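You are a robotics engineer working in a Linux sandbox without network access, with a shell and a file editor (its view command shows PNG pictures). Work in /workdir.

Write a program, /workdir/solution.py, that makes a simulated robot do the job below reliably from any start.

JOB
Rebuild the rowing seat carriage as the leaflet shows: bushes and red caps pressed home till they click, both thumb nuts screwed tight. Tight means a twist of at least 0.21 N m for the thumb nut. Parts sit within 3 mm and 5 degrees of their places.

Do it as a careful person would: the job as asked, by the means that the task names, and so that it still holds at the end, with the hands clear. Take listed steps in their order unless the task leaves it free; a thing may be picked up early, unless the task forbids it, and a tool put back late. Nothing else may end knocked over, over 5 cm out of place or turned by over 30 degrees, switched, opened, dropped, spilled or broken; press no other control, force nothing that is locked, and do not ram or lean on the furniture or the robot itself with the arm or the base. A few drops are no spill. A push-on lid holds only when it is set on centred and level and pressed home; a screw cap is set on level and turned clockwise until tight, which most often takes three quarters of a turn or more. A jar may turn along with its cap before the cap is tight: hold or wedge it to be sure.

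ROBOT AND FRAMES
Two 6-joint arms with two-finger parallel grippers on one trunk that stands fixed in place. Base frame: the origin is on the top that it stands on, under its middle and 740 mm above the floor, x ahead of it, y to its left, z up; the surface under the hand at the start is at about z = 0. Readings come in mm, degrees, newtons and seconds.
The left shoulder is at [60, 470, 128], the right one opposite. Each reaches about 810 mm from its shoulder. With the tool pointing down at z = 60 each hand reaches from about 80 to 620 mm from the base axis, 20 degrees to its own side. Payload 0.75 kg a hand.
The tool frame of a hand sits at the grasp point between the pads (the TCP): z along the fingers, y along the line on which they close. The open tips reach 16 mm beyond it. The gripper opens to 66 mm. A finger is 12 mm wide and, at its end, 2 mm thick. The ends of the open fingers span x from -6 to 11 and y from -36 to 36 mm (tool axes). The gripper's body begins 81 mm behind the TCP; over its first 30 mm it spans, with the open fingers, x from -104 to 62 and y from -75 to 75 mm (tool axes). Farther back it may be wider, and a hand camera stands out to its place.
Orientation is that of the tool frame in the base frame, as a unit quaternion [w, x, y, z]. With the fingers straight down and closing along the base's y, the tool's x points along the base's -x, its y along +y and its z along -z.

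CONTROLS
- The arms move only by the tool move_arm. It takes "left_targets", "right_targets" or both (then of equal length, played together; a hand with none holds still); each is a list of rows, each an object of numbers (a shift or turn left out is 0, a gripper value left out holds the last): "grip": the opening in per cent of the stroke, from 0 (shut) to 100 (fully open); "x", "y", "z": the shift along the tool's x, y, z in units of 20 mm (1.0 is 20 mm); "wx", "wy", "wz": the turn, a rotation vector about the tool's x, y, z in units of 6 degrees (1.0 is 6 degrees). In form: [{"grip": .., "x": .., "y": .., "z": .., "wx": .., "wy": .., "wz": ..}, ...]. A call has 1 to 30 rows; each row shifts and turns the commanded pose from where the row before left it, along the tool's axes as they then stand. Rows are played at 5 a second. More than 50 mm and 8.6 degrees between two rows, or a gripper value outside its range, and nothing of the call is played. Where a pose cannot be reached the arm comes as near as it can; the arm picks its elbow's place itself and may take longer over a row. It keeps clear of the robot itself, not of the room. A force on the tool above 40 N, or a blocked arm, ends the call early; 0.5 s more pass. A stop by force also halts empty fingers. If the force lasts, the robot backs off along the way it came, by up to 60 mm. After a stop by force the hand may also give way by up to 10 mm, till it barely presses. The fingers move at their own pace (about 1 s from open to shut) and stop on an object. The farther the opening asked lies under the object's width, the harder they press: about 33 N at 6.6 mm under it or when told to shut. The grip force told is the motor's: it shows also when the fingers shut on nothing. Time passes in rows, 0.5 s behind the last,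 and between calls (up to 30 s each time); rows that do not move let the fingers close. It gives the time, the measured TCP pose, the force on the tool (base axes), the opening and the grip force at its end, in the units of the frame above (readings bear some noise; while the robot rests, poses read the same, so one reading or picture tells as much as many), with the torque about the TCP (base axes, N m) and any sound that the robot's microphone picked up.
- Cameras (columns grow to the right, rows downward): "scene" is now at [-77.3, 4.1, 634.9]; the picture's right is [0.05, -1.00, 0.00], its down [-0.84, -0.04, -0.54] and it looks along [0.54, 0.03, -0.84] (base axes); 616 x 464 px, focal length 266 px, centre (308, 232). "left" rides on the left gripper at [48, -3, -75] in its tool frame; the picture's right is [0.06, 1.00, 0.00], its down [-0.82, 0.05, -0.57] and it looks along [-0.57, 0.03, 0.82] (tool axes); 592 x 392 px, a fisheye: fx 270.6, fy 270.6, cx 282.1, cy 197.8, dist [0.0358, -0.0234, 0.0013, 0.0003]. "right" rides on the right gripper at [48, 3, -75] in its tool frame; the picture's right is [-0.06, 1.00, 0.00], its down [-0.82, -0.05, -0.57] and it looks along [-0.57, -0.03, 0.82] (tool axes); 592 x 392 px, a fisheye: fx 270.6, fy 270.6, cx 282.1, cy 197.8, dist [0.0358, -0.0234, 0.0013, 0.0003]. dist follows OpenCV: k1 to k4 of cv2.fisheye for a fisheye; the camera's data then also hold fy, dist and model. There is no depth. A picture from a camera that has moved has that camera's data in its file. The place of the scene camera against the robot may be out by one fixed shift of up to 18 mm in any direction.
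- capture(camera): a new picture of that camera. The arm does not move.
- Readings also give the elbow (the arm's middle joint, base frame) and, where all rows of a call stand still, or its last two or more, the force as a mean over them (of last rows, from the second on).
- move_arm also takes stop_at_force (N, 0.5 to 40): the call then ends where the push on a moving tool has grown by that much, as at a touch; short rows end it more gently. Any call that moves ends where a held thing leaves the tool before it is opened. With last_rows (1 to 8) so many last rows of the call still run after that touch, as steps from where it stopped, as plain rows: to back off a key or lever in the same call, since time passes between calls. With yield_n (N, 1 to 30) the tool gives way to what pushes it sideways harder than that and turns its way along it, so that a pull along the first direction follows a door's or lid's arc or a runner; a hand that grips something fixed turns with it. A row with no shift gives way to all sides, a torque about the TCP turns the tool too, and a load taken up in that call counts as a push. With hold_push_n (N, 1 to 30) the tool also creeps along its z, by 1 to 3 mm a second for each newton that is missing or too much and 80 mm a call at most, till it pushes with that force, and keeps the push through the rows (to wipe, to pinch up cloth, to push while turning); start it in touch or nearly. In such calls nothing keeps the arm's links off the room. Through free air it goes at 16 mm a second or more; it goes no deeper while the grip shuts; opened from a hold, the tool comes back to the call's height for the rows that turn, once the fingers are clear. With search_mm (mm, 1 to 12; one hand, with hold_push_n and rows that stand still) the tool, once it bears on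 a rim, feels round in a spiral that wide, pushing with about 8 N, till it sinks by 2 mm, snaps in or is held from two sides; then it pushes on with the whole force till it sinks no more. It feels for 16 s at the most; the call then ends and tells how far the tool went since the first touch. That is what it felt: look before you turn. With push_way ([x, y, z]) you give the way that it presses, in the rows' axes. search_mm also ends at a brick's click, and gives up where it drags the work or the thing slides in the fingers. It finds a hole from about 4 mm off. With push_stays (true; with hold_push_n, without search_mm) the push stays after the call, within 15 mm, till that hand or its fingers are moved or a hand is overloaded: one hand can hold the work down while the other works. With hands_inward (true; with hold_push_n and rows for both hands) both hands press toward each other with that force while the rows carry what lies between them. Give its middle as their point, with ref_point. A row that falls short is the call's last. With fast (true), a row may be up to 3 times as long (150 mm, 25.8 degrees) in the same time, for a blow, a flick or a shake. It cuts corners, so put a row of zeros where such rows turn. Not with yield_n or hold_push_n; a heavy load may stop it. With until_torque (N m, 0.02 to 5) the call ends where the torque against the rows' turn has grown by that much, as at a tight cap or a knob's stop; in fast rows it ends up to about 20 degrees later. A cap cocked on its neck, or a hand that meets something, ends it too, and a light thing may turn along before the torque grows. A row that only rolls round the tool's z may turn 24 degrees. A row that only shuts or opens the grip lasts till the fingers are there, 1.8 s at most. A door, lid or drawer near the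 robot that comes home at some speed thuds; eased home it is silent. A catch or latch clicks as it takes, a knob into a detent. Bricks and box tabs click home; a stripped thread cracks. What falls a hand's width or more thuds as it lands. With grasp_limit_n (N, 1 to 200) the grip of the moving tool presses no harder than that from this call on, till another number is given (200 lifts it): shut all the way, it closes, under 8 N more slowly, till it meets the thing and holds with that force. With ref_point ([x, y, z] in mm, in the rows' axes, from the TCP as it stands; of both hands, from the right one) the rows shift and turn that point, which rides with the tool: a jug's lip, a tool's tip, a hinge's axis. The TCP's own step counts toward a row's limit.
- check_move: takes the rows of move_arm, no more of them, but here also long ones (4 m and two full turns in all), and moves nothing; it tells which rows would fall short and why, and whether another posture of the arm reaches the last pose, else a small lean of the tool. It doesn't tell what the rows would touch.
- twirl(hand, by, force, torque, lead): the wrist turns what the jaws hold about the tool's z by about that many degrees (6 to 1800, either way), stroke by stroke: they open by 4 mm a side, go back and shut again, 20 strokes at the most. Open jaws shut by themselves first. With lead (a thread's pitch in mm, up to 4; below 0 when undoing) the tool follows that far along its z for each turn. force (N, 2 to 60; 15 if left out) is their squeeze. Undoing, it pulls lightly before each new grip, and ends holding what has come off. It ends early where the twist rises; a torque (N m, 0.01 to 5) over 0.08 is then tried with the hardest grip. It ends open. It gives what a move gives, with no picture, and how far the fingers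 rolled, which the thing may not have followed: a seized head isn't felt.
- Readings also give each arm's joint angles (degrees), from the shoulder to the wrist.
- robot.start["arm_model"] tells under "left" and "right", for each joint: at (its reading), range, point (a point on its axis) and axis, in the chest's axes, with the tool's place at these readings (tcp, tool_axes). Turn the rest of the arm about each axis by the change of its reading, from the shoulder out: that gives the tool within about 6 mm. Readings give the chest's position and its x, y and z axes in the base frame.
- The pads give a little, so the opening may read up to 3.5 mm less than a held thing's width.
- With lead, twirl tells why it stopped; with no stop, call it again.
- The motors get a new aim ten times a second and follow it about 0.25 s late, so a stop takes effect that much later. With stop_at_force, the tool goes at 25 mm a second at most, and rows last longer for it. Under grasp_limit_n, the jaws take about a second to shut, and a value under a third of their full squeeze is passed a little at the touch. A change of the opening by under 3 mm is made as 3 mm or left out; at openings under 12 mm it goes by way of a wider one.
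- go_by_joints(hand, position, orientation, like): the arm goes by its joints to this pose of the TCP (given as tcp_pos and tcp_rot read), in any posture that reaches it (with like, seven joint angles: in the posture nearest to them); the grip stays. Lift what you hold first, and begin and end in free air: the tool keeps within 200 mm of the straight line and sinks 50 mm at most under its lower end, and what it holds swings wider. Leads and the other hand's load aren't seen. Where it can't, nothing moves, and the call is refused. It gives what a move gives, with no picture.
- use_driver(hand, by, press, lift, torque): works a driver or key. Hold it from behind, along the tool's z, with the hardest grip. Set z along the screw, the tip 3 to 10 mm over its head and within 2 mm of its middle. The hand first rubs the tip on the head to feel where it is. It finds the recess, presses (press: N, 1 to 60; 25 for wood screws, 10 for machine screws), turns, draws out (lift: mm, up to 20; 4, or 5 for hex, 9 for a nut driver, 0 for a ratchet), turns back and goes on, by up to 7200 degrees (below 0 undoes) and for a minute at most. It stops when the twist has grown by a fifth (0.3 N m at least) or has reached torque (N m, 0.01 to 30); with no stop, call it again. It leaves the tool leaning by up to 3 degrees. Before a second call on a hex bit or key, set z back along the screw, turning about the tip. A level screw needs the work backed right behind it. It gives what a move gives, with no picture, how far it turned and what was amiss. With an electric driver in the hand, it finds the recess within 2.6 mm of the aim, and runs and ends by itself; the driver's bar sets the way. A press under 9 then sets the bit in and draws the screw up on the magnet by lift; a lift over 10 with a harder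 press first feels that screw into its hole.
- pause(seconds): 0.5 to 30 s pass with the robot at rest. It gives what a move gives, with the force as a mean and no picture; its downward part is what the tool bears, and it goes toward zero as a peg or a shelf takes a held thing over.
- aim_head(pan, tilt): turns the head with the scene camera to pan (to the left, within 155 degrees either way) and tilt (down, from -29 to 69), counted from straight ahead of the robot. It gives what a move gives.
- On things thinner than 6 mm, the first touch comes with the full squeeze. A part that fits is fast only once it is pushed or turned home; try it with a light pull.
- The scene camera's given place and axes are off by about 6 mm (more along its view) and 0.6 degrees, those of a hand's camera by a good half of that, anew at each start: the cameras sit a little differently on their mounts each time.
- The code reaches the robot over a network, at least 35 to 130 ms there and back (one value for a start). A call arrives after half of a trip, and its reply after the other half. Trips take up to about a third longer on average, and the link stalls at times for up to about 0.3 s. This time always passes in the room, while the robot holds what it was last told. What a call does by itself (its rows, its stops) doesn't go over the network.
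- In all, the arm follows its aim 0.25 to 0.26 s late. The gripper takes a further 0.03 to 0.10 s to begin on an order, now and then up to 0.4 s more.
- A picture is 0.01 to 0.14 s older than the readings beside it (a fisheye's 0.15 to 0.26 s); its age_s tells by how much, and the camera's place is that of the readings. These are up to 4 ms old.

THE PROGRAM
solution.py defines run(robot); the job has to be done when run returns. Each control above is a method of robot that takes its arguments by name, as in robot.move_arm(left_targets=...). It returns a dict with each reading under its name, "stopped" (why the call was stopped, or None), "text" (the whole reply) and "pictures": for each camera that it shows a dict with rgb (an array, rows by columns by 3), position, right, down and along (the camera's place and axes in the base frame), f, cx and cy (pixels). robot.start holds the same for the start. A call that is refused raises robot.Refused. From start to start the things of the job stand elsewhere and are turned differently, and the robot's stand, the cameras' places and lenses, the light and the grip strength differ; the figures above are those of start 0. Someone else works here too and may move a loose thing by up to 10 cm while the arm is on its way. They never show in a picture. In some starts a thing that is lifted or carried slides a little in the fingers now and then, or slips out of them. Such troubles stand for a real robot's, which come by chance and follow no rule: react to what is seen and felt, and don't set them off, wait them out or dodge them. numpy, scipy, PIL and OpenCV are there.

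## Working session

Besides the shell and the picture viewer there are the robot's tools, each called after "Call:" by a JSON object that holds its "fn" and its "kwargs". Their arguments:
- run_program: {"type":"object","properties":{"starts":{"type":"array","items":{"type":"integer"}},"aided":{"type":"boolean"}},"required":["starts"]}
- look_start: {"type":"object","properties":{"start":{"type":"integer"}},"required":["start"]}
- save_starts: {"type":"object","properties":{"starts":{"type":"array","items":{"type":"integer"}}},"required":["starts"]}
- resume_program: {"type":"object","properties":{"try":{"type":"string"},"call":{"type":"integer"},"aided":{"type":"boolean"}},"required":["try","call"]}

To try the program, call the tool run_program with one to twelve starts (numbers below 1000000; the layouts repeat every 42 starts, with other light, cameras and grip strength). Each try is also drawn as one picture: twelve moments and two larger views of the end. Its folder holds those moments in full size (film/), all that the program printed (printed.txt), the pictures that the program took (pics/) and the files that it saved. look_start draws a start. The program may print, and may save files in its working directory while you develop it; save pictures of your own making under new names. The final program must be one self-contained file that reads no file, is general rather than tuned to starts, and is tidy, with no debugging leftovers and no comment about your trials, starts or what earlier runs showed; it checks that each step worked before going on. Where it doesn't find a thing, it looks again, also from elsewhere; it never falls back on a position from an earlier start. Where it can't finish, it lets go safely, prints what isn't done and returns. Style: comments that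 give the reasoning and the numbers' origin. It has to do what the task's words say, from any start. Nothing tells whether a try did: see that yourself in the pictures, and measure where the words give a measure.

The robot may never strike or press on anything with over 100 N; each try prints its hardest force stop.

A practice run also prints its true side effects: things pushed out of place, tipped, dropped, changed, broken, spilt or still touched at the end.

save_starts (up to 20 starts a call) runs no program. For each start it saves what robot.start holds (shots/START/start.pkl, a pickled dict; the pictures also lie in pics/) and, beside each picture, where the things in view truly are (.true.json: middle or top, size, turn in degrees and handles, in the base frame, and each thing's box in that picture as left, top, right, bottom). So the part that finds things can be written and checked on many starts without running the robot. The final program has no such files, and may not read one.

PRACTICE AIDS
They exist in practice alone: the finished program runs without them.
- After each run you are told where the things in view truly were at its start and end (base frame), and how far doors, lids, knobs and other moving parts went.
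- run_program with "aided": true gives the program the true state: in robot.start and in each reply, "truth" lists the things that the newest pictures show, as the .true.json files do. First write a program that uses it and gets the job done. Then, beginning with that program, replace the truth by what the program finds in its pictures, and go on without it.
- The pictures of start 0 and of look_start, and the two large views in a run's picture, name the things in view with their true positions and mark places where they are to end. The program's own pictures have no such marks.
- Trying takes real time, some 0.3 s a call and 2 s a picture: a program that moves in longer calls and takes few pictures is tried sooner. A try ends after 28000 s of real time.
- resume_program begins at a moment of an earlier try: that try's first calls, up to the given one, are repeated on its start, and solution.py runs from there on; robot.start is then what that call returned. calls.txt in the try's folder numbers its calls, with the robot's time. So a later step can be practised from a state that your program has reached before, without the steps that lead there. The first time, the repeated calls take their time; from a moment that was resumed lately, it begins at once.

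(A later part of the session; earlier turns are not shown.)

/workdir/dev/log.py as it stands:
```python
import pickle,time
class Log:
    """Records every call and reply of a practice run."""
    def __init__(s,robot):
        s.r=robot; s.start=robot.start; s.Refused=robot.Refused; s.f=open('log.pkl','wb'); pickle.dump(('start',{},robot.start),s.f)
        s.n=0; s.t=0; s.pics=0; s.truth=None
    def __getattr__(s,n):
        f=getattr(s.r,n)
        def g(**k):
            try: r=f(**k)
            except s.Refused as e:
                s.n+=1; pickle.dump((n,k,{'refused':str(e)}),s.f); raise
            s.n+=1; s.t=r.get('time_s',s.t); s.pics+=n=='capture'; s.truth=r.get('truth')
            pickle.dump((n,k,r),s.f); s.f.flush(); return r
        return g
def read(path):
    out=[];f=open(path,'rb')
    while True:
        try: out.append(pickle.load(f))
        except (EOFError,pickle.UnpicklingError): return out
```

```bash
cd /workdir && ls && wc -l src/*.py && cat build.py && cat dev/devhead.py
```

```text
build.py
dev
pics
runs
shots
solution.py
src
start0
tmp
   83 src/10_base.py
  211 src/20_view.py
  329 src/30_arm.py
   57 src/40_things.py
  145 src/45_parts.py
   16 src/47_plate.py
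  154 src/50_room.py
  237 src/60_hand.py
  170 src/70_job.py
 1402 total
import glob,sys
body=''.join(open(f).read() for f in sorted(glob.glob('/workdir/src/*.py')))
clean=''.join(l for l in body.splitlines(True) if '#DEV' not in l)
open('/workdir/dev/S.py','w').write(body+'\ndef say(*a,**k): print(*a)\ndef keep(*a,**k): pass\n')
if len(sys.argv)>1:
    open('/workdir/solution.py','w').write(clean if sys.argv[1]=='final' else body+'\n\n'+open('/workdir/dev/devhead.py').read()+open(sys.argv[1]).read())
import sys,pickle,traceback; sys.path.insert(0,'/workdir/dev')
from log import Log
np.set_printoptions(precision=1,suppress=True,linewidth=220)
_notes=open('notes.txt','w'); _log=[None]
def say(*a):
    L=_log[0]
    print(f"[{L.n} p{L.pics} t{L.t:.0f}]",*[f"{x:.2f}" if isinstance(x,(float,np.floating)) else x for x in a],file=_notes,flush=True)
def logged(robot):
    _log[0]=Log(robot); return _log[0]
_kept=open('kept.pkl','wb')
def keep(tag,view,**k):
    pickle.dump(dict(tag=tag,n=view.n,pose=view.pose,usable=np.packbits(view.usable>0),**k),_kept); _kept.flush()
_init=View.__init__
def _new(s,p): _init(s,p); s.n=_log[0].n
View.__init__=_new
```

```bash
cd /workdir && cat src/10_base.py src/20_view.py
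```

```text
"""Rebuild the rowing seat carriage as its leaflet shows."""
from collections import namedtuple
from functools import cache, cached_property

import cv2
import numpy as np
from scipy.spatial.transform import Rotation

X, Y, Z = np.eye(3)


# ------------------------------------------------------------------ geometry
# Lengths are in mm and angles in degrees. A pose is a 4 x 4 matrix; a step is
# six numbers, a shift and a rotation vector, both in the parent's axes.

def turn(vector):
    return cv2.Rodrigues(np.radians(vector, dtype=float))[0]


def turn_of(axes):
    return np.degrees(cv2.Rodrigues(np.ascontiguousarray(axes))[0].ravel())


def pose(position=(0, 0, 0), axes=np.eye(3)):
    result = np.eye(4)
    result[:3, :3], result[:3, 3] = axes, position
    return result


def invert(place):
    return pose(-place[:3, 3] @ place[:3, :3], place[:3, :3].T)


def carry(place, points):
    return np.asarray(points, float) @ place[:3, :3].T + place[:3, 3]


def nudge(place, step):
    return pose(place[:3, 3] + step[:3], turn(step[3:]) @ place[:3, :3])


def shifted(place, shift):
    return pose(place[:3, 3] + shift, place[:3, :3])


def step_to(goal, place):
    return np.r_[goal[:3, 3] - place[:3, 3], turn_of(goal[:3, :3] @ place[:3, :3].T)]


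def length(vector):
    return np.linalg.norm(vector, axis=-1)


def unit(vector):
    return vector / (length(vector)[..., None] + 1e-12)


def heading(vector):
    return np.degrees(np.arctan2(vector[1], vector[0]))


def wrap(angle):
    return (angle + 180) % 360 - 180


def ramp(value, zero, one):
    return np.clip((value - zero) / (one - zero), 0, 1)


def spokes(count):
    """Level unit vectors, evenly spread round the circle."""
    angle = np.arange(count) * 2 * np.pi / count
    return np.c_[np.cos(angle), np.sin(angle), 0 * angle]


def slopes(place_of, state):
    """How the pose place_of(state) changes with each entry of the state."""
    here = place_of(state)
    return np.array([step_to(place_of(state + d), here) for d in 0.05 * np.eye(len(state))]).T / 0.05


class Trouble(Exception):
    """A step cannot be done as things stand."""


# ------------------------------------------------------------------ pictures

class View:
    """A picture, its lens, and the best known pose of the camera that took it."""

    def __init__(self, picture):
        self.rgb = picture["rgb"].astype(np.float32)
        axes = np.array([picture["right"], picture["down"], picture["along"]]).T
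        self.pose = pose(picture["position"], Rotation.from_matrix(axes).as_matrix())
        self.focal = np.array([picture["f"], picture.get("fy", picture["f"])])
        self.centre = np.array([picture["cx"], picture["cy"]]) - 0.5
        self.dist = picture.get("dist")
        # Where the room is seen. A fisheye's picture ends 305 px from its middle.
        height, width = self.rgb.shape[:2]
        self.usable = np.ones((height, width), np.float32)
        if self.dist is not None:
            rows, columns = np.mgrid[:height, :width]
            self.usable[np.hypot(columns - self.centre[0], rows - self.centre[1]) > 290] = 0

    def pixels(self, points):
        """Project points that are given in the camera's axes."""
        if self.dist is None:
            return points[..., :2] / np.maximum(points[..., 2:], 1) * self.focal + self.centre
        radius = length(points[..., :2]) + 1e-9
        angle = np.minimum(np.arctan2(radius, points[..., 2]), 1.6)
        return points[..., :2] * (angle * self._bend(angle) / radius)[..., None] * self.focal + self.centre

    def _bend(self, angle):
        square, (k1, k2, k3, k4) = angle * angle, self.dist
        return 1 + square * (k1 + square * (k2 + square * (k3 + square * k4)))

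    def project(self, points):
        return self.pixels(carry(invert(self.pose), points))

    def rays(self, pixels):
        flat = (np.asarray(pixels, float) - self.centre) / self.focal
        radius = length(flat)[..., None] + 1e-9
        angle = np.arctan(radius) if self.dist is None else radius
        for _ in range(0 if self.dist is None else 6):
            angle = radius / self._bend(angle)
        return np.concatenate([flat * np.sin(angle) / radius, np.cos(angle)], -1) @ self.pose[:3, :3].T

    def on_level(self, pixels, height):
        """Where the pixels' rays meet a level plane; far away if they never do."""
        rays, eye = self.rays(pixels), self.pose[:3, 3]
        return eye + rays * (max(eye[2] - height, 1) / np.maximum(-rays[..., 2:], 0.02))

    def cover(self, pixels, margin=3):
        """Mark the convex hull of these pixels as hidden."""
        hull = cv2.convexHull(np.clip(pixels, -3000, 3000).round().astype(np.int32))
        cv2.fillConvexPoly(self.usable, hull, 0)
        cv2.polylines(self.usable, [hull], True, 0, 2 * margin)

    @cached_property
    def tones(self):
        """Redness, yellowness and lightness, as log ratios to the table nearby.

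        The table is the light wood that fills most of each picture. Measuring
        against it takes out the camera's colour cast and the patches of sun.
        """
        red, green, blue = cv2.split(np.log(cv2.GaussianBlur(self.rgb, (0, 0), 0.6) + 8))
        tones = np.dstack([red - green, green - blue, (red + green + blue) / 3])
        wood = (abs(tones[..., 0] - 0.12) < 0.17) & (abs(tones[..., 1] - 0.28) < 0.18) & (tones[..., 2] > 4.2)
        wood &= self.usable > 0
        usual = np.median(tones[wood], axis=0) if wood.sum() > 500 else np.array([0.12, 0.25, 5.0])
        table = (table_misfit(tones - usual) < 0.7) & (self.usable > 0)
        small = cv2.resize(np.dstack([(tones - usual) * table[..., None], table]).astype(np.float32),
                           None, fx=0.25, fy=0.25, interpolation=cv2.INTER_AREA)
        wide = cv2.GaussianBlur(small, (0, 0), 10)
        near = cv2.GaussianBlur(small, (0, 0), 2.5) + 0.1 * wide
        local = np.dstack([wide[..., :2] / (wide[..., 3:] + 0.02), near[..., 2] / (near[..., 3] + 0.002)])
        return (tones - usual - cv2.resize(local, tones.shape[1::-1])).astype(np.float32)

    @cached_property
    def table(self):
        """From 0 to 1, how much each pixel looks like the bare table."""
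        return ramp(table_misfit(self.tones), 1.2, 0.8) * self.usable


def table_misfit(tones):
    """Under 1 for the table's tones. Sunlight warms the wood as it lightens it, and shade cools it."""
    red, yellow, light = np.moveaxis(tones, -1, 0)
    sun = np.clip(light, -0.4, 0.6)
    red, yellow = (tone - np.clip(tone, np.minimum(0.1 * sun, 0), np.maximum(0.16 * sun, 0)) for tone in (red, yellow))
    return np.maximum.reduce([abs(red) / 0.08, abs(yellow) / 0.15, abs(red + yellow) / 0.16, abs(light) / 1.1])


def sample(image, pixels):
    """Bilinear samples of an image; zero outside it."""
    flat = pixels.reshape(-1, 2).astype(np.float32)
    block = np.resize(flat, (len(flat) // 512 + 1, 512, 2))
    values = cv2.remap(image, block, None, cv2.INTER_LINEAR)
    return values.reshape((-1,) + image.shape[2:])[:len(flat)].reshape(pixels.shape[:-1] + image.shape[2:])


# ------------------------------------------------------------------ fitting edges

Edges = namedtuple("Edges", "points along outward")
Fit = namedtuple("Fit", "state cov share count")


def straight(start, end, outward, spacing=4.0, trim=2.0):
    """Points on a straight edge, short of its corners."""
    start, end = np.array(start, float), np.array(end, float)
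    span, along = length(end - start), unit(end - start)
    points = start + np.linspace(trim, span - trim, max(int(span / spacing), 3))[:, None] * along
    return Edges(points, np.tile(along, (len(points), 1)), np.tile(outward, (len(points), 1)).astype(float))


def joined(edges):
    return Edges(*map(np.concatenate, zip(*edges)))


def outline(view, place, edges):
    """Pixels and outward normals of edges whose owner has this pose in the camera."""
    pixels, ahead, outside = (view.pixels(carry(place, edges.points + 0.2 * way))
                              for way in (0, edges.along, edges.outward))
    normals = unit((ahead - pixels)[:, ::-1] * [1, -1])
    return pixels, normals * np.where(((outside - pixels) * normals).sum(1) < 0, -1, 1)[:, None]


def any_change(colours):
    """Strength of a colour step of either sign, along profiles sampled every half pixel."""
    return length(colours[:, 3:] - colours[:, :-3]) / np.sqrt(3)


def to_lighter(colours):
    light = colours.mean(-1)
    return light[:, 3:] - light[:, :-3]


def to_wood(colours):
    """A step from grey metal to wood: red less blue, scaled so that the metal reads zero."""
    inside = colours[:, :3].mean(1) + 1
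    warmth = colours[..., 0] - colours[..., 2] * np.median(inside[:, 0] / inside[:, 2])
    return warmth[:, 3:] - warmth[:, :-3]


def find_edges(view, pixels, normals, span, strength_of):
    """Offset of the clearest step within span pixels along each normal, if seen, and if clear."""
    offsets = np.arange(-span - 1.25, span + 1.3, 0.5)
    probes = pixels[:, None] + offsets[:, None] * normals[:, None]
    seen = sample(view.usable, probes).min(1) > 0.9
    if not seen.any():
        return np.zeros(len(pixels)), seen, seen
    strength = np.zeros((len(pixels), len(offsets) - 3))
    strength[seen] = strength_of(sample(view.rgb, probes[seen]))
    middles = offsets[3:] - 0.75
    before, here, after = strength[:, :-2], strength[:, 1:-1], strength[:, 2:]
    peaks = np.where((here >= before) & (here >= after), here, 0)
    best = np.arange(len(pixels)), (peaks * np.exp(-0.5 * (middles[1:-1] / span) ** 2)).argmax(1)
    bend = np.minimum(before[best] - 2 * here[best] + after[best], -1e-6)
    # The grain of the pictures makes steps of up to about 5 grey levels.
    return (middles[best[1] + 1] + 0.25 * np.clip((before[best] - after[best]) / bend, -1, 1),
            seen, peaks[best] > 6)


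def fit_edges(view, edges_of, place_of, mean, cov, spans, strength_of=any_change, state=None):
    """Kalman update of a state from the edges of a thing whose pose in the camera is place_of(state).

    The edges are sought within ever smaller spans. share is the part of the
    count of points in view that end up within 0.8 px of a clear edge.
    """
    state = mean if state is None else state
    for span in spans:
        place = place_of(state)
        edges = edges_of(place)
        pixels, normals = outline(view, place, edges)
        offsets, seen, clear = find_edges(view, pixels, normals, span, strength_of)
        if clear.sum() < 6:
            return Fit(mean, cov, 0.0, int(seen.sum()))
        moves = np.array([((view.pixels(carry(nudge(place, d), edges.points)) - pixels) * normals).sum(1) / 0.05
                          for d in 0.05 * np.eye(6)] + [np.ones(len(pixels))]).T
        # The seventh unknown: blur and shading make a whole outline look up to 0.25 px larger or smaller.
        chain = np.vstack([slopes(place_of, state), 0 * state])
        spread, back = chain @ cov @ chain.T + np.diag([0] * 6 + [0.25 ** 2]), chain @ (mean - state)
        misses = offsets
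        for _ in range(5):
            # Neighbouring points err alike, so all together count as 16 readings good to 0.25 px.
            weights = clear / (1 + (misses / (0.3 * span)) ** 2) ** 2 * min(16 / clear.sum(), 0.3) / 0.25 ** 2
            information = moves.T @ (moves * weights[:, None])
            blend = np.linalg.inv(np.eye(7) + information @ spread)
            pull = blend @ moves.T @ (weights * (offsets - moves @ back))
            misses = offsets - moves @ (back + spread @ pull)
        gain = cov @ chain.T
        state = mean + gain @ pull
    cov = cov - gain @ blend @ information @ gain.T
    return Fit(state, (cov + cov.T) / 2, (clear & (abs(misses) < 0.8)).sum() / seen.sum(), int(seen.sum()))


def search_edges(view, edges, place_of, mean, cov, inside, reaches=(7, 5, 3, 2)):
    """A start for fit_edges: the likely state in which the image 'inside' falls most across the edges."""
    random = np.random.default_rng(0)
    place, chain = place_of(mean), slopes(place_of, mean)
    spread = chain @ cov @ chain.T + 1e-6 * np.eye(6)
    edges = Edges(*(part[::max(len(part) // 60, 1)] for part in edges))
    best, scatter = np.zeros(6), 1.5 * spread
    for reach in reaches:
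        normals = outline(view, nudge(place, best), edges)[1]
        steps = np.vstack([best, random.multivariate_normal(best, scatter, 2500)])
        axes = Rotation.from_rotvec(steps[:, 3:], degrees=True).as_matrix() @ place[:3, :3]
        pixels = view.pixels(edges.points @ axes.transpose(0, 2, 1) + place[:3, 3] + steps[:, None, :3])
        soft = cv2.GaussianBlur(inside, (0, 0), 0.35 * reach)
        inner, outer = pixels - reach * normals, pixels + reach * normals
        score = ((sample(soft, inner) - sample(soft, outer))
                 * sample(view.usable, inner) * sample(view.usable, outer)).mean(1)
        good = steps[np.argsort(-score)[:15]]
        best, scatter = good[0], (good - good[0]).T @ (good - good[0]) / len(good) + 0.002 * spread
    return mean + cov @ chain.T @ np.linalg.solve(spread, best)
```

```bash
cd /workdir && cat src/30_arm.py
```

```text
# ------------------------------------------------------------------ the gripper

STROKE = 66.0
TIP = 16.4      # the fingertips' reach beyond the TCP
PAD_X = 2.5     # the middle of a fingertip's width, along the tool's x

# Sections through a finger, measured in the hand cameras' pictures: z, the span in x,
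# and how far its inner and outer face lie outside half the opening.
FINGER = np.array([[TIP, -2, 8, 0, 2.5], [-25, -17, 18, 4, 20], [-44, -25, 26, 6, 27],
                   [-58, -27, 25, 7, 28], [-81, -22, 22, 7, 28]])


def finger_corners(width, side):
    return np.array([[x, side * (width / 2 + y), z]
                     for z, *spans in FINGER for x in spans[:2] for y in spans[2:]])


@cache
def gripper_points(width):
    """Points on the fingers and the gripper's body, dense enough that no pin fits between them."""
    points = []
    for z in np.arange(TIP, -81, -7.5):
        x0, x1, inner, outer = (np.interp(-z, -FINGER[:, 0], FINGER[:, column]) for column in range(1, 5))
        points += [[x, side * (width / 2 + y), z] for side in (-1, 1)
                   for x in np.linspace(x0, x1, int((x1 - x0) / 13) + 2)
                   for y in np.linspace(inner, outer, int((outer - inner) / 13) + 2)]
    # The rail, the two cameras and the wrist.
    for xs, ys, zs in (((-22, 0, 22), np.linspace(-75, 75, 7), (-81, -111)), ((38, 62), (-15, 15), (-68, -100)),
                       ((-104, -80, -55), (-35, 0, 35), (-92, -135)), ((-40, 40), (-40, 40), (-160, -220))):
        points += [[x, y, z] for x in xs for y in ys for z in zs]
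    return np.array(points, float)


def leaning(yaw, tilt=0.0):
    """Tool axes for fingers that point down, tilted toward the heading yaw, and close across it."""
    return turn(Z * yaw) @ turn(Y * (180 - tilt))


def finger_edges(width):
    """The sharp edges of both fingers that stand out against the table in the hand's camera."""
    edges = []
    for side in (-1, 1):
        near, far, root, back, knuckle = (
            [x, side * (width / 2 + y), z] for x, y, z in
            [(7.69, -0.1, 16.44), (-1.94, -0.14, 16.44), (-24.95, 6.27, -46.7),
             (7.69, 2.32, 16.44), (14.81, 17.33, -18.8)])
        edges += [straight(near, far, -side * Y, 1.8), straight(far, root, -side * Y),
                  straight(back, knuckle, X + side * Y, 2.8)]
    return joined(edges)


def nominal_mount(hand):
    """Pose of a hand's camera in the tool frame: the stated one, with its usual decimals."""
    side = 1 if hand == "right" else -1
    axes = np.array([[-0.0597 * side, 0.9982, -0.0002 * side], [-0.8168, -0.0489 * side, -0.5748],
                     [-0.5738, -0.0342 * side, 0.8183]]).T
    return pose([48, 2.9 * side, -74.7], Rotation.from_matrix(axes).as_matrix())


# ------------------------------------------------------------------ the arms

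def read_pose(reading, hand):
    w, x, y, z = reading[hand + "_tcp_rot"]
    return pose(reading[hand + "_tcp_pos"], Rotation.from_quat([x, y, z, w]).as_matrix())


class Chain:
    """Kinematics of one arm, elbow up.

    Its angles: azimuth, the upper arm's lean from the vertical, elbow, forearm
    roll, wrist pitch, tool roll.
    """

    def __init__(self, start, hand):
        model = {key: np.array(value, float) for key, value in start["arm_model"][hand].items()}
        real = model["range"][:, 1] > model["range"][:, 0]
        points, axes = model["point"][real] + start["chest position"], model["axis"][real]
        tcp = model["tcp"] + start["chest position"]
        self.shoulder = points[1]
        self.upper, self.fore, self.hand = length(np.diff([*points[[1, 2, 4]], tcp], axis=0))
        angles = self.angles(pose(tcp, model["tool_axes"].T))
        across = turn(Z * angles[0]) @ Y
        own_axes = [Z, across, across, points[4] - points[2], across, tcp - points[4]]
        signs = np.sign((axes * own_axes).sum(1))
        ends = angles[:, None] + signs[:, None] * (model["range"][real] - model["at"][real, None])
        self.low, self.high = ends.min(1), ends.max(1)
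        # Stay clear of the stretched elbow and the straight wrist, where small moves need large turns.
        self.low[2], self.low[4] = 14, 12

    def links(self, angles):
        """The elbow's and the wrist's place, and the tool's axes."""
        forearm = turn(Z * angles[0]) @ turn(Y * (angles[1] + angles[2]))
        elbow = self.shoulder + self.upper * (forearm @ turn(-Y * angles[2]))[:, 2]
        return (elbow, elbow + self.fore * forearm[:, 2],
                forearm @ turn(Z * angles[3]) @ turn(Y * angles[4]) @ turn(Z * angles[5]))

    def pose(self, angles):
        _, wrist, axes = self.links(angles)
        return pose(wrist + self.hand * axes[:, 2], axes)

    def angles(self, tool):
        """The angles for a pose; out of reach, the arm is stretched toward it."""
        wrist = tool[:3, 3] - self.hand * tool[:3, 2] - self.shoulder
        cosine = (wrist @ wrist - self.upper ** 2 - self.fore ** 2) / (2 * self.upper * self.fore)
        elbow = np.arccos(np.clip(cosine, -1, 1))
        lean = (np.arctan2(length(wrist[:2]), wrist[2])
                - np.arctan2(self.fore * np.sin(elbow), self.upper + self.fore * np.cos(elbow)))
        azimuth, lean, elbow = heading(wrist), np.degrees(lean), np.degrees(elbow)
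        rest = (turn(Z * azimuth) @ turn(Y * (lean + elbow))).T @ tool[:3, :3]
        return np.array([azimuth, lean, elbow, heading(rest[:2, 2]), np.degrees(np.arccos(np.clip(rest[2, 2], -1, 1))),
                         heading([-rest[2, 0], rest[2, 1]])])

    def drawn_in(self, tool):
        """The level shift toward the shoulder that brings a pose within reach."""
        wrist = tool[:3, 3] - self.hand * tool[:3, 2] - self.shoulder
        reach = (self.upper + self.fore) * np.cos(np.radians(self.low[2] / 2 + 2))
        return -unit(wrist * [1, 1, 0]) * max(length(wrist[:2]) - np.sqrt(max(reach ** 2 - wrist[2] ** 2, 0)), 0)

    def slack(self, angles):
        """The least distance of any joint from the end of its range."""
        return np.minimum(angles - self.low, self.high - angles).min()

    def levers(self, angles):
        """The tool's level distance from the shoulder and the elbow, in 500 and 300 mm."""
        upper, fore, hand = np.sin(np.radians(np.cumsum(angles[[1, 2, 4]]))) * [self.upper, self.fore, self.hand]
        return np.array([(upper + fore + hand) / 500, (fore + hand) / 300])


class Belief:
    """One Gaussian belief about the frame's place and about the errors of arms and cameras."""

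    # The spread of each quantity before anything is seen, from the robot's description.
    SHARED = {"frame": [30, 30, 8], "scene": [9, 9, 11, 0.6, 0.6, 0.6]}
    PER_ARM = {"joints": [1.5, 2, 2, 2.5, 2.5, 2.5], "base": [3, 3, 3, 0.2, 0.2, 0], "sag": [0.5, 0.5],
               "play": [0.1] * 6, "mount": [2.7, 2.1, 3.5, 0.3, 0.3, 0.3], "drift": [0.6] * 3 + [0.2] * 3}

    def __init__(self):
        spreads = dict(self.SHARED)
        spreads.update({(hand, name): spread for hand in ("left", "right") for name, spread in self.PER_ARM.items()})
        ends = np.cumsum([len(spread) for spread in spreads.values()])
        self.at = {key: slice(end - len(spread), end) for (key, spread), end in zip(spreads.items(), ends)}
        self.spread = np.concatenate(list(spreads.values())).astype(float)
        self.mean, self.cov = np.zeros(ends[-1]), np.diag(self.spread ** 2)

    def forget(self, key, kept):
        """Let a quantity fade back toward its prior."""
        at = self.at[key]
        self.mean[at] *= kept
        self.cov[at] *= kept
        self.cov[:, at] *= kept
        self.cov[at, at] += np.diag((1 - kept ** 2) * self.spread[at] ** 2)

    def loosen(self, key, spread):
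        self.cov[self.at[key], self.at[key]] += np.diag(np.square(spread))

    def frame(self, state=None):
        x, y, yaw = (self.mean if state is None else state)[self.at["frame"]]
        return pose([x, y, 0], turn(Z * yaw))


class Arm:
    """One arm: where its tool truly is, and how to bring it somewhere despite sag and friction."""

    # A joint comes to rest short of its command by about this much friction, and gravity
    # adds this much at the shoulder and the elbow for each unit of Chain.levers.
    FRICTION = np.array([0.26, 0.5, 0.38, 0.15, 0.08, 0.25])
    SAG = np.array([1.1, 0.48])

    def __init__(self, robot, hand, belief):
        self.robot, self.hand, self.belief = robot, hand, belief
        self.chain, self.mount0 = Chain(robot.start, hand), nominal_mount(hand)
        self.reading = robot.start
        self.angles = self.chain.angles(read_pose(robot.start, hand))
        self.command = read_pose(robot.start, hand)     # the commanded pose, which rows are relative to,
        self.sure = False                               # and whether it is known exactly
        self.way = np.zeros(6)                  # the way in which each joint moved last
        # Each joint's lag as (offset, friction), refined from where its moves end.
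        self.lag = np.c_[np.zeros(6), self.FRICTION]
        self.lag_cov = np.array([np.diag([0.15 ** 2, (0.3 * band) ** 2]) for band in self.FRICTION])

    @property
    def width(self):
        return self.reading[self.hand + "_width"]

    def tool(self, angles=None, state=None):
        """The tool's true pose when the joints read these angles."""
        angles = self.angles if angles is None else angles
        state = self.belief.mean if state is None else state
        joints, base, sag, play, drift = (state[self.belief.at[self.hand, name]]
                                          for name in ("joints", "base", "sag", "play", "drift"))
        true = angles + joints + play * self.way
        true[1:3] += sag * self.chain.levers(angles)
        foot = pose(self.chain.shoulder)
        return nudge(nudge(foot, base) @ invert(foot) @ self.chain.pose(true), drift)

    def mount(self, state=None):
        return nudge(self.mount0, (self.belief.mean if state is None else state)[self.belief.at[self.hand, "mount"]])

    def camera(self, state=None):
        return self.tool(state=state) @ self.mount(state)

    def solve(self, goal, rounds=4):
        """The joint readings at which the tool truly has this pose."""
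        angles = self.chain.angles(goal)
        for _ in range(rounds):
            angles = self.chain.angles(goal @ invert(self.tool(angles)) @ self.chain.pose(angles))
        return angles

    def note(self, reading):
        angles = self.chain.angles(read_pose(reading, self.hand))
        change = angles - self.angles
        # What the model leaves unexplained changes over some 20 degrees of the large joints.
        self.belief.forget((self.hand, "drift"), 0.97 * np.exp(-length(change / [20, 20, 20, 40, 40, 90])))
        self.reading, self.angles = reading, angles
        return reading

    def trailing(self, angles):
        """How far the joints come to rest beyond their commands."""
        lag = self.lag[:, 0] - self.way * self.lag[:, 1]
        lag[1:3] += self.SAG * self.chain.levers(angles)
        return lag

    def jump(self, angles):
        """Go by the joints, which also makes the commanded pose known."""
        self.way = np.where(abs(angles - self.angles) > 0.7, np.sign(angles - self.angles), 0)
        goal = self.chain.pose(angles - self.trailing(angles))
        x, y, z, w = Rotation.from_matrix(goal[:3, :3]).as_quat()
        self.note(self.robot.go_by_joints(hand=self.hand, position=goal[:3, 3].tolist(), orientation=[w, x, y, z]))
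        self.command, self.sure = goal, True

    def rows_to(self, goal):
        """Rows that take the command to this pose; a row may hold 50 mm and 8.6 degrees."""
        step = step_to(goal, self.command)
        count = int(max(length(step[:3]) / 49, length(step[3:]) / 8.4)) + 1
        rows = []
        for _ in range(count):
            own = (step.reshape(2, 3) / count) @ self.command[:3, :3] / [[20], [6]]
            rows.append(dict(zip(("x", "y", "z", "wx", "wy", "wz"), own.ravel().tolist())))
            self.command = nudge(self.command, step / count)
        return rows

    def play(self, rows, **options):
        """Send rows, 30 at a time; True if all were played."""
        for first in range(0, len(rows), 30):
            self.note(self.robot.move_arm(**{self.hand + "_targets": rows[first:first + 30]}, **options))
            if self.reading["stopped"] or "hold_push_n" in options:
                # The robot then takes the measured pose for its command.
                self.command, self.sure = read_pose(self.reading, self.hand), False
            if self.reading["stopped"]:
                return False
        return True

    def follow(self, path, opening=None, free=True, **options):
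        """Move the joints through these readings, one a row, and let them settle."""
        rows, line, at, run = [], [self.command], self.angles, np.zeros(6)
        aim = self.chain.angles(self.command)
        for angles in path:
            moves = abs(angles - at) > 0.04
            way = np.where(moves, np.sign(angles - at), self.way)
            run = np.where(way == self.way, run, 0) + abs(angles - at) * moves
            self.way, at = way, np.where(moves, angles, at)
            aim = np.where(moves, at - self.trailing(at), aim)
            rows += self.rows_to(self.chain.pose(aim))
            line += [nudge(line[-1], t * step_to(self.command, line[-1])) for t in np.linspace(0.2, 1, 5)]
        rows.append({})
        if opening is not None:
            rows[0]["grip"] = float(np.clip(100 * opening / STROKE, 0, 100))
        played = self.play(rows, **options)
        if not played and "row's line" in self.reading["stopped"]:
            # After a touch the command goes back along its line until the tool barely presses.
            barely = self.chain.pose(self.angles - self.trailing(self.angles))
            self.command = min(line, key=lambda command: length(command[:3, 3] - barely[:3, 3]))
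        if played and free and self.sure:
            for joint in np.flatnonzero(run > 1):
                effect = np.array([1, -self.way[joint]])
                gain = self.lag_cov[joint] @ effect
                gain /= effect @ gain + (0.05 + 0.25 * self.FRICTION[joint]) ** 2
                self.lag[joint] += gain * np.clip(self.angles[joint] - at[joint], -0.5, 0.5)
                self.lag_cov[joint] += 0.02 ** 2 * np.diag([1, 0.2]) - np.outer(gain, effect @ self.lag_cov[joint])
        return played

    def swing(self, stations, **options):
        """Move through joint readings, evenly in between, with a soft start and stop."""
        stations = np.array([self.angles, *stations])
        cost = [0.0]
        for a, b in zip(stations, stations[1:]):
            shift = length(np.diff([self.chain.pose(a + t * (b - a))[:3, 3] for t in (0, 0.5, 1)], axis=0)).sum()
            spin = length(step_to(self.chain.pose(b), self.chain.pose(a))[3:])
            cost.append(cost[-1] + max(shift / 40, spin / 7.5, abs(b - a).max() / 7.5, 1e-3))
        times = np.linspace(0, 1, int(cost[-1]) + 4)[1:]
        done = np.cumsum(np.minimum(np.minimum(np.arange(len(times)), np.arange(len(times))[::-1]) + 0.5, 2))
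        path = np.array([np.interp(done / done[-1] * cost[-1], cost, joint) for joint in stations.T]).T
        return self.follow(path, **options)

    def slide(self, goal, pace=15.0, **options):
        """Move the tool straight to a true pose, at most pace mm a row."""
        here = self.tool()
        step = step_to(goal, here)
        count = int(max(length(step[:3]) / pace, length(step[3:]) / 5)) + 2
        done = np.cumsum(np.r_[np.ones(count - 1), 0.4])
        return self.follow([self.solve(nudge(here, step * t)) for t in done / done[-1]], **options)

    def picture(self):
        """A view from this hand's camera, with the fingers marked as hiding the room."""
        view = View(self.robot.capture(camera=self.hand)["pictures"][self.hand])
        view.pose = self.camera()
        for side in (-1, 1):
            corners = finger_corners(self.width, side)[:-4]
            between = (corners[:, None] + corners[None]) / 2
            pixels = view.pixels(carry(invert(self.mount()), between.reshape(-1, 3)))
            # The fingers' roots and the gripper's body fill the picture's lower corners.
            view.cover(np.vstack([pixels, view.centre + [side * 300, 200], [pixels[pixels[:, 1].argmax(), 0], 400]]))
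        return view

    def find_fingers(self, picture):
        """Learn how the camera sits on the hand from the fingers in its picture."""
        view, edges, belief = View(picture), finger_edges(self.width), self.belief

        def place_of(state):
            return invert(self.mount(state))

        dark = -np.log(view.rgb.mean(-1) + 25)
        start = search_edges(view, edges, place_of, belief.mean, belief.cov, dark, (5, 4, 3, 2))
        fit = fit_edges(view, lambda _: edges, place_of, belief.mean, belief.cov, (4, 3, 2, 1.5), to_lighter, start)
        if fit.share > 0.6:
            belief.mean, belief.cov = fit.state, fit.cov
        return fit.share > 0.6
```

```bash
cd /workdir && cat src/40_things.py src/45_parts.py src/47_plate.py
```

```text
# ------------------------------------------------------------------ the frame
# Sizes were measured in close pictures. The frame's axes: origin on the table under
# its middle, x toward the side of the thick axles, y along its length.

DECK = 28.0                                     # top of the frame's plate
DECK_HALF = np.array([59.6, 95.6])              # where grey meets the tray's wood
TRAY_HALF = np.array([73.0, 109.0])
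Pin = namedtuple("Pin", "x y radius top")
AXLES = [Pin(13.5, side * 70.0, 6.0, 101.5) for side in (1, -1)]
THIN_PINS = [Pin(-36.5, side * 36.0, 4.0, 104.5) for side in (1, -1)]


def rectangle(half, height):
    corners = np.array([[1, 1], [-1, 1], [-1, -1], [1, -1], [1, 1]]) * half
    return joined([straight([*a, height], [*b, height], [*unit(a + b), 0]) for a, b in zip(corners, corners[1:])])


DECK_EDGES = rectangle(DECK_HALF, DECK)

# The part of the table that the arms can reach, as a grid of 4 mm cells.
CELL = 4.0
CORNER = np.array([-120.0, -640.0])
GROUND = np.stack(np.meshgrid(*map(np.arange, CORNER, [760, 640], [CELL] * 2), [0.0], indexing="ij"), -1)[:, :, 0]


def greyness(view):
    return ramp(-view.tones[..., :2].sum(-1), 0.12, 0.3)


def brownness(view):
    return ramp(view.tones[..., 0], 0.04, 0.14) * ramp(view.tones[..., 1], -0.1, 0)


def best_rectangle(layers, yaws):
    """Place and yaw of the best match of (map, half size, rim only, weight) layers on the grid."""
    offsets = np.stack(np.mgrid[-35:36, -35:36], -1) * CELL
    best = -np.inf, None, None
    for yaw in yaws:
        local, score = abs(offsets @ turn(Z * yaw)[:2, :2]), 0
        for image, half, rim, weight in layers:
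            inside = (half - local).min(-1)
            kernel = ((inside > 0) & (inside < (rim or np.inf))).astype(np.float32)
            score = score + weight * cv2.filter2D(image, -1, kernel / kernel.sum(), borderType=cv2.BORDER_CONSTANT)
        cell = np.unravel_index(score.argmax(), score.shape)
        if score[cell] > best[0]:
            best = score[cell], GROUND[cell][:2], yaw
    return best


def spot_frame(view):
    """Rough place and yaw of the frame: a grey plate in a brown rim. None if there is none."""
    pixels = view.project(GROUND + Z * DECK)
    grey, brown = sample(greyness(view), pixels), sample(brownness(view), pixels)
    score, place, yaw = best_rectangle([(grey, DECK_HALF, 0, 1), (brown - grey, TRAY_HALF, 13, 1)], range(-90, 90, 6))
    return np.r_[place, yaw] if score > 1.0 else None


# ------------------------------------------------------------------ the round parts

class Kind:
    """A kind of round part. Its axes: origin in the middle of its underside, z up its bore.

    profile lists (radius, height) from the underside, up the outside and in over the top.
    hold is how high the fingertips take it, flutes the depth of the eight hollows round a knob.
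    """

    def __init__(self, name, tint, hold, profile, flutes=0.0):
        self.name, self.tint, self.hold, self.flutes = name, tint, hold, flutes
        self.profile = np.array(profile, float)
        self.radius, self.height = self.profile.max(0)
        self.hull = np.vstack([self.radius * spokes(10) + z * Z for z in (0, self.height)])
        hollow = flutes * abs(np.sin(np.arange(48) * np.pi / 6)) ** 1.5 * (self.profile[:, :1] > 10)
        self.mesh = (self.profile[:, :1] - hollow)[..., None] * spokes(48) + self.profile[:, None, 1:] * Z
        self.round_way = np.roll(self.mesh, -1, 1) - self.mesh
        self.rims = self.mesh + self.round_way / 2
        self.normals = unit(np.cross(self.round_way[1:] + self.round_way[:-1], np.diff(self.rims, axis=0)))

    def contains(self, points):
        """Whether points lie well within the part's material."""
        outer = self.profile[self.profile[:, 1].argmin():self.profile[:, 1].argmax() + 1]
        radius = np.interp(points[..., 2], outer[:, 1], outer[:, 0] - self.flutes, 0, 0)
        off_axis = length(points[..., :2])
        return (off_axis < radius - 0.2) & (off_axis > self.profile[-1, 0] + 0.3) & (points[..., 2] < self.height - 0.9)

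    def edges(self, place):
        """The outline and the dark mouth of the bore, for a camera in which the part has this pose."""
        eye = invert(place)[:3, 3]
        facing = ((eye - self.rims[:-1]) * self.normals).sum(-1) > 0
        folds = facing[:-1] != facing[1:]
        if self.profile[-1, 0] > 0:
            folds[-1] = facing[-2]
        found = [Edges(self.rims[1:-1][folds], unit(self.round_way[1:-1][folds]),
                       (self.normals[:-1] + self.normals[1:])[folds])]
        for i, j in np.argwhere((facing != np.roll(facing, 1, 1)) & (np.diff(self.profile[:, 1]) > 3)[:, None]):
            found.append(straight(self.mesh[i, j], self.mesh[i + 1, j],
                                  self.normals[i, j] + self.normals[i, j - 1], 2.5, 1))
        edges = joined(found)
        toward = edges.points[:, None] + np.geomspace(1, 70, 14)[:, None] * unit(eye - edges.points)[:, None]
        return Edges(*(part[~self.contains(toward).any(1)] for part in edges))


def mouth(bore, height):
    return [(bore + 0.8, height), (bore, height - 0.8), (bore, height - 2)]


def tube(outer, bore, height, chamfer=0.8):
    return [(bore, 2), (bore, 0.8), (bore + 0.8, 0), (outer - chamfer, 0), (outer, chamfer), (outer, height - chamfer),
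            (outer - chamfer, height), *mouth(bore, height)]


RING = Kind("spacer ring", "black", 1.5, tube(11, 6.5, 8))
SEAT_ROLLER = Kind("seat roller", "white", 28, [(6.5, 0), (24.2, 0), (24.8, 0.8), (23, 6), (23, 44), (24.8, 49),
                                                (24.2, 49.7), *mouth(9.9, 49.7)])
BUSH = Kind("bronze bush", "bronze", 9, [(6.5, 0), (8.2, 0), (9, 0.8), (9, 12), (13.3, 12.01), (14, 12.7), (14, 15.3),
                                         (13.3, 16), *mouth(6.5, 16)])
GUIDE_ROLLER = Kind("guide roller", "blue", 7, tube(15.5, 4.5, 22, 1))
SLEEVE = Kind("spacer sleeve", "black", 22, tube(8, 4.5, 40))
NUT = Kind("thumb nut", "black", 13, [(4, 0), (7, 0), (7, 13), (15, 13.01), (15, 25), (0, 25)], flutes=1.4)
CAP = Kind("push cap", "red", 4, [(4, 0), (9, 0), (9, 13.5), (6.5, 16), (0, 16)])
KINDS = [RING, SEAT_ROLLER, BUSH, GUIDE_ROLLER, SLEEVE, NUT, CAP]


def likeness(view, tint):
    """From 0 to 1, how much each pixel has a part's colour."""
    red, yellow, light = cv2.split(view.tones)
    warm = red + yellow
    if tint == "blue":
        return ramp(-warm, 0.55, 0.95)
    if tint == "red":
        return ramp(red, 0.2, 0.45) * ramp(red - yellow, 0.2, 0.45)
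    if tint == "bronze":
        return ramp(yellow + 0.3 * np.clip(-light, 0, 1), 0.2, 0.45) * ramp(yellow - red, -0.15, 0)
    if tint == "white":
        return ramp(0.2 * light - warm, 0.1, 0.25) * ramp(light, -0.55, -0.2) * ramp(-warm, 1.0, 0.8)
    return ramp(-light - 0.6 * np.clip(warm, -0.5, 0.5), 0.35, 0.75) * ramp(abs(warm + 0.15), 0.75, 0.55)


def match(view, like, kind, middles, axis=Z):
    """How well a part would fit the picture at each of these places: its colour within, and not without."""
    sight = middles - view.pose[:3, 3]
    # The margin is a pixel, or the change in size that 8 mm of error in range would make.
    margin = np.maximum(1.1 * length(sight) / view.focal[0], 1 + 8 * kind.radius / length(sight) / 2)[:, None, None]
    across = unit(np.cross(sight, axis + 1e-3 * X))
    ways = (spokes(14)[:, :1] * across[:, None] + spokes(14)[:, 1:2] * np.cross(across, unit(sight))[:, None])
    along = ways @ axis
    radial = ways - along[..., None] * axis
    profile = kind.profile - [0, kind.height / 2]
    extreme = profile[(length(radial)[..., None] * profile[:, 0] + along[..., None] * profile[:, 1]).argmax(-1)]
    rim = extreme[..., :1] * unit(radial) + extreme[..., 1:] * axis
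    rim, ways = (np.hstack([a, (a + np.roll(a, 1, 1)) / 2]) for a in (rim, ways))
    inner, outer, around = (view.project(middles[:, None] + rim + k * margin * ways) for k in (-1, 1, 3))
    seen = sample(view.usable, inner) * sample(view.usable, outer)
    contrast = ((sample(like, inner) - sample(like, outer)) * seen).sum(1) / np.maximum(seen.sum(1), 20)
    # Parts stand on the table; their drawings in the leaflet and the things in the rack do not.
    return contrast * ramp(sample(view.table, around).mean(1), 0, 0.4)


def spot(view, kind, ground, least=0.35):
    """Places of standing parts of this kind among the ground points, as (score, place), best first."""
    like = likeness(view, kind.tint)
    top = Z * kind.height / 2
    rough = cv2.dilate(like * view.usable, np.ones((3, 3)))
    probes = view.project(ground[:, None] + 1.6 * top + 0.7 * kind.radius * spokes(4))
    ground = ground[sample(rough, probes).mean(1) > 0.5]
    if not len(ground):
        return []
    scores = np.concatenate([match(view, like, kind, chunk + top)
                             for chunk in np.array_split(ground, len(ground) // 2000 + 1)])
    fine = np.stack(np.meshgrid(*[np.arange(-3, 3.1, 0.75)] * 2, [0]), -1).reshape(-1, 3)
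    found = []
    while scores.max() > 0.5 * least and len(found) < 8:
        near = ground[scores.argmax()] + fine
        refined = match(view, like, kind, near + top)
        found.append((refined.max(), near[refined.argmax()]))
        scores[length(ground - found[-1][1]) < 1.2 * kind.radius + 8] = -1
    return sorted((item for item in found if item[0] > least), key=lambda item: -item[0])


def fit_part(view, eye, kind, place, spread):
    """Refine a part's pose, uncertain by this spread of steps, for a camera at the pose eye. Gives pose and Fit."""
    def place_of(step):
        return invert(eye) @ nudge(place, step)

    mean, cov = np.zeros(6), np.diag(np.square(spread, dtype=float))
    # A knob's flutes repeat every 45 degrees, so it is tried at three turns.
    turns = [np.r_[0, 0, 0, yaw * place[:3, 2]] for yaw in ((0, -15, 15) if kind.flutes else (0,))]

    def best_from(start):
        return max((fit_edges(view, kind.edges, place_of, mean, cov, (3, 2, 1.5), state=start + step) for step in turns),
                   key=merit)

    def merit(fit):
        return fit.share - 0.01 * np.square(fit.state / (np.array(spread) + 0.1)).sum()

    fit = best_from(mean)
    if fit.share < 0.8:
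        start = search_edges(view, kind.edges(place_of(mean)), place_of, mean, cov, likeness(view, kind.tint))
        fit = max(fit, best_from(start), key=merit)
    keep("part", view, eye=eye, kind=kind.name, place=place, spread=spread, result=nudge(place, fit.state), share=fit.share)  #DEV
    return nudge(place, fit.state), fit


# ------------------------------------------------------------------ the side plate
# Its axes: origin in the middle of its underside, x toward the flange, y along its length.

PLATE_HALF = np.array([59.0, 95.0])


def spot_plate(view, where):
    """Rough place and yaw of a grey sheet with wood all round it, within the cells 'where'. None if there is none."""
    pixels = view.project(GROUND + 12 * Z)
    grey = sample(greyness(view) * ramp(view.tones[..., 2], -1.3, -0.9) * view.usable, pixels) * where
    wood = sample(np.maximum(view.table, brownness(view)) * view.usable, pixels)
    score, place, yaw = best_rectangle([(grey - wood, PLATE_HALF, 0, 1), (wood - grey, PLATE_HALF + 18, 16, 1)],
                                       range(-90, 90, 6))
    return pose([*place, 9], turn(Z * yaw)) if score > 0.8 else None
```

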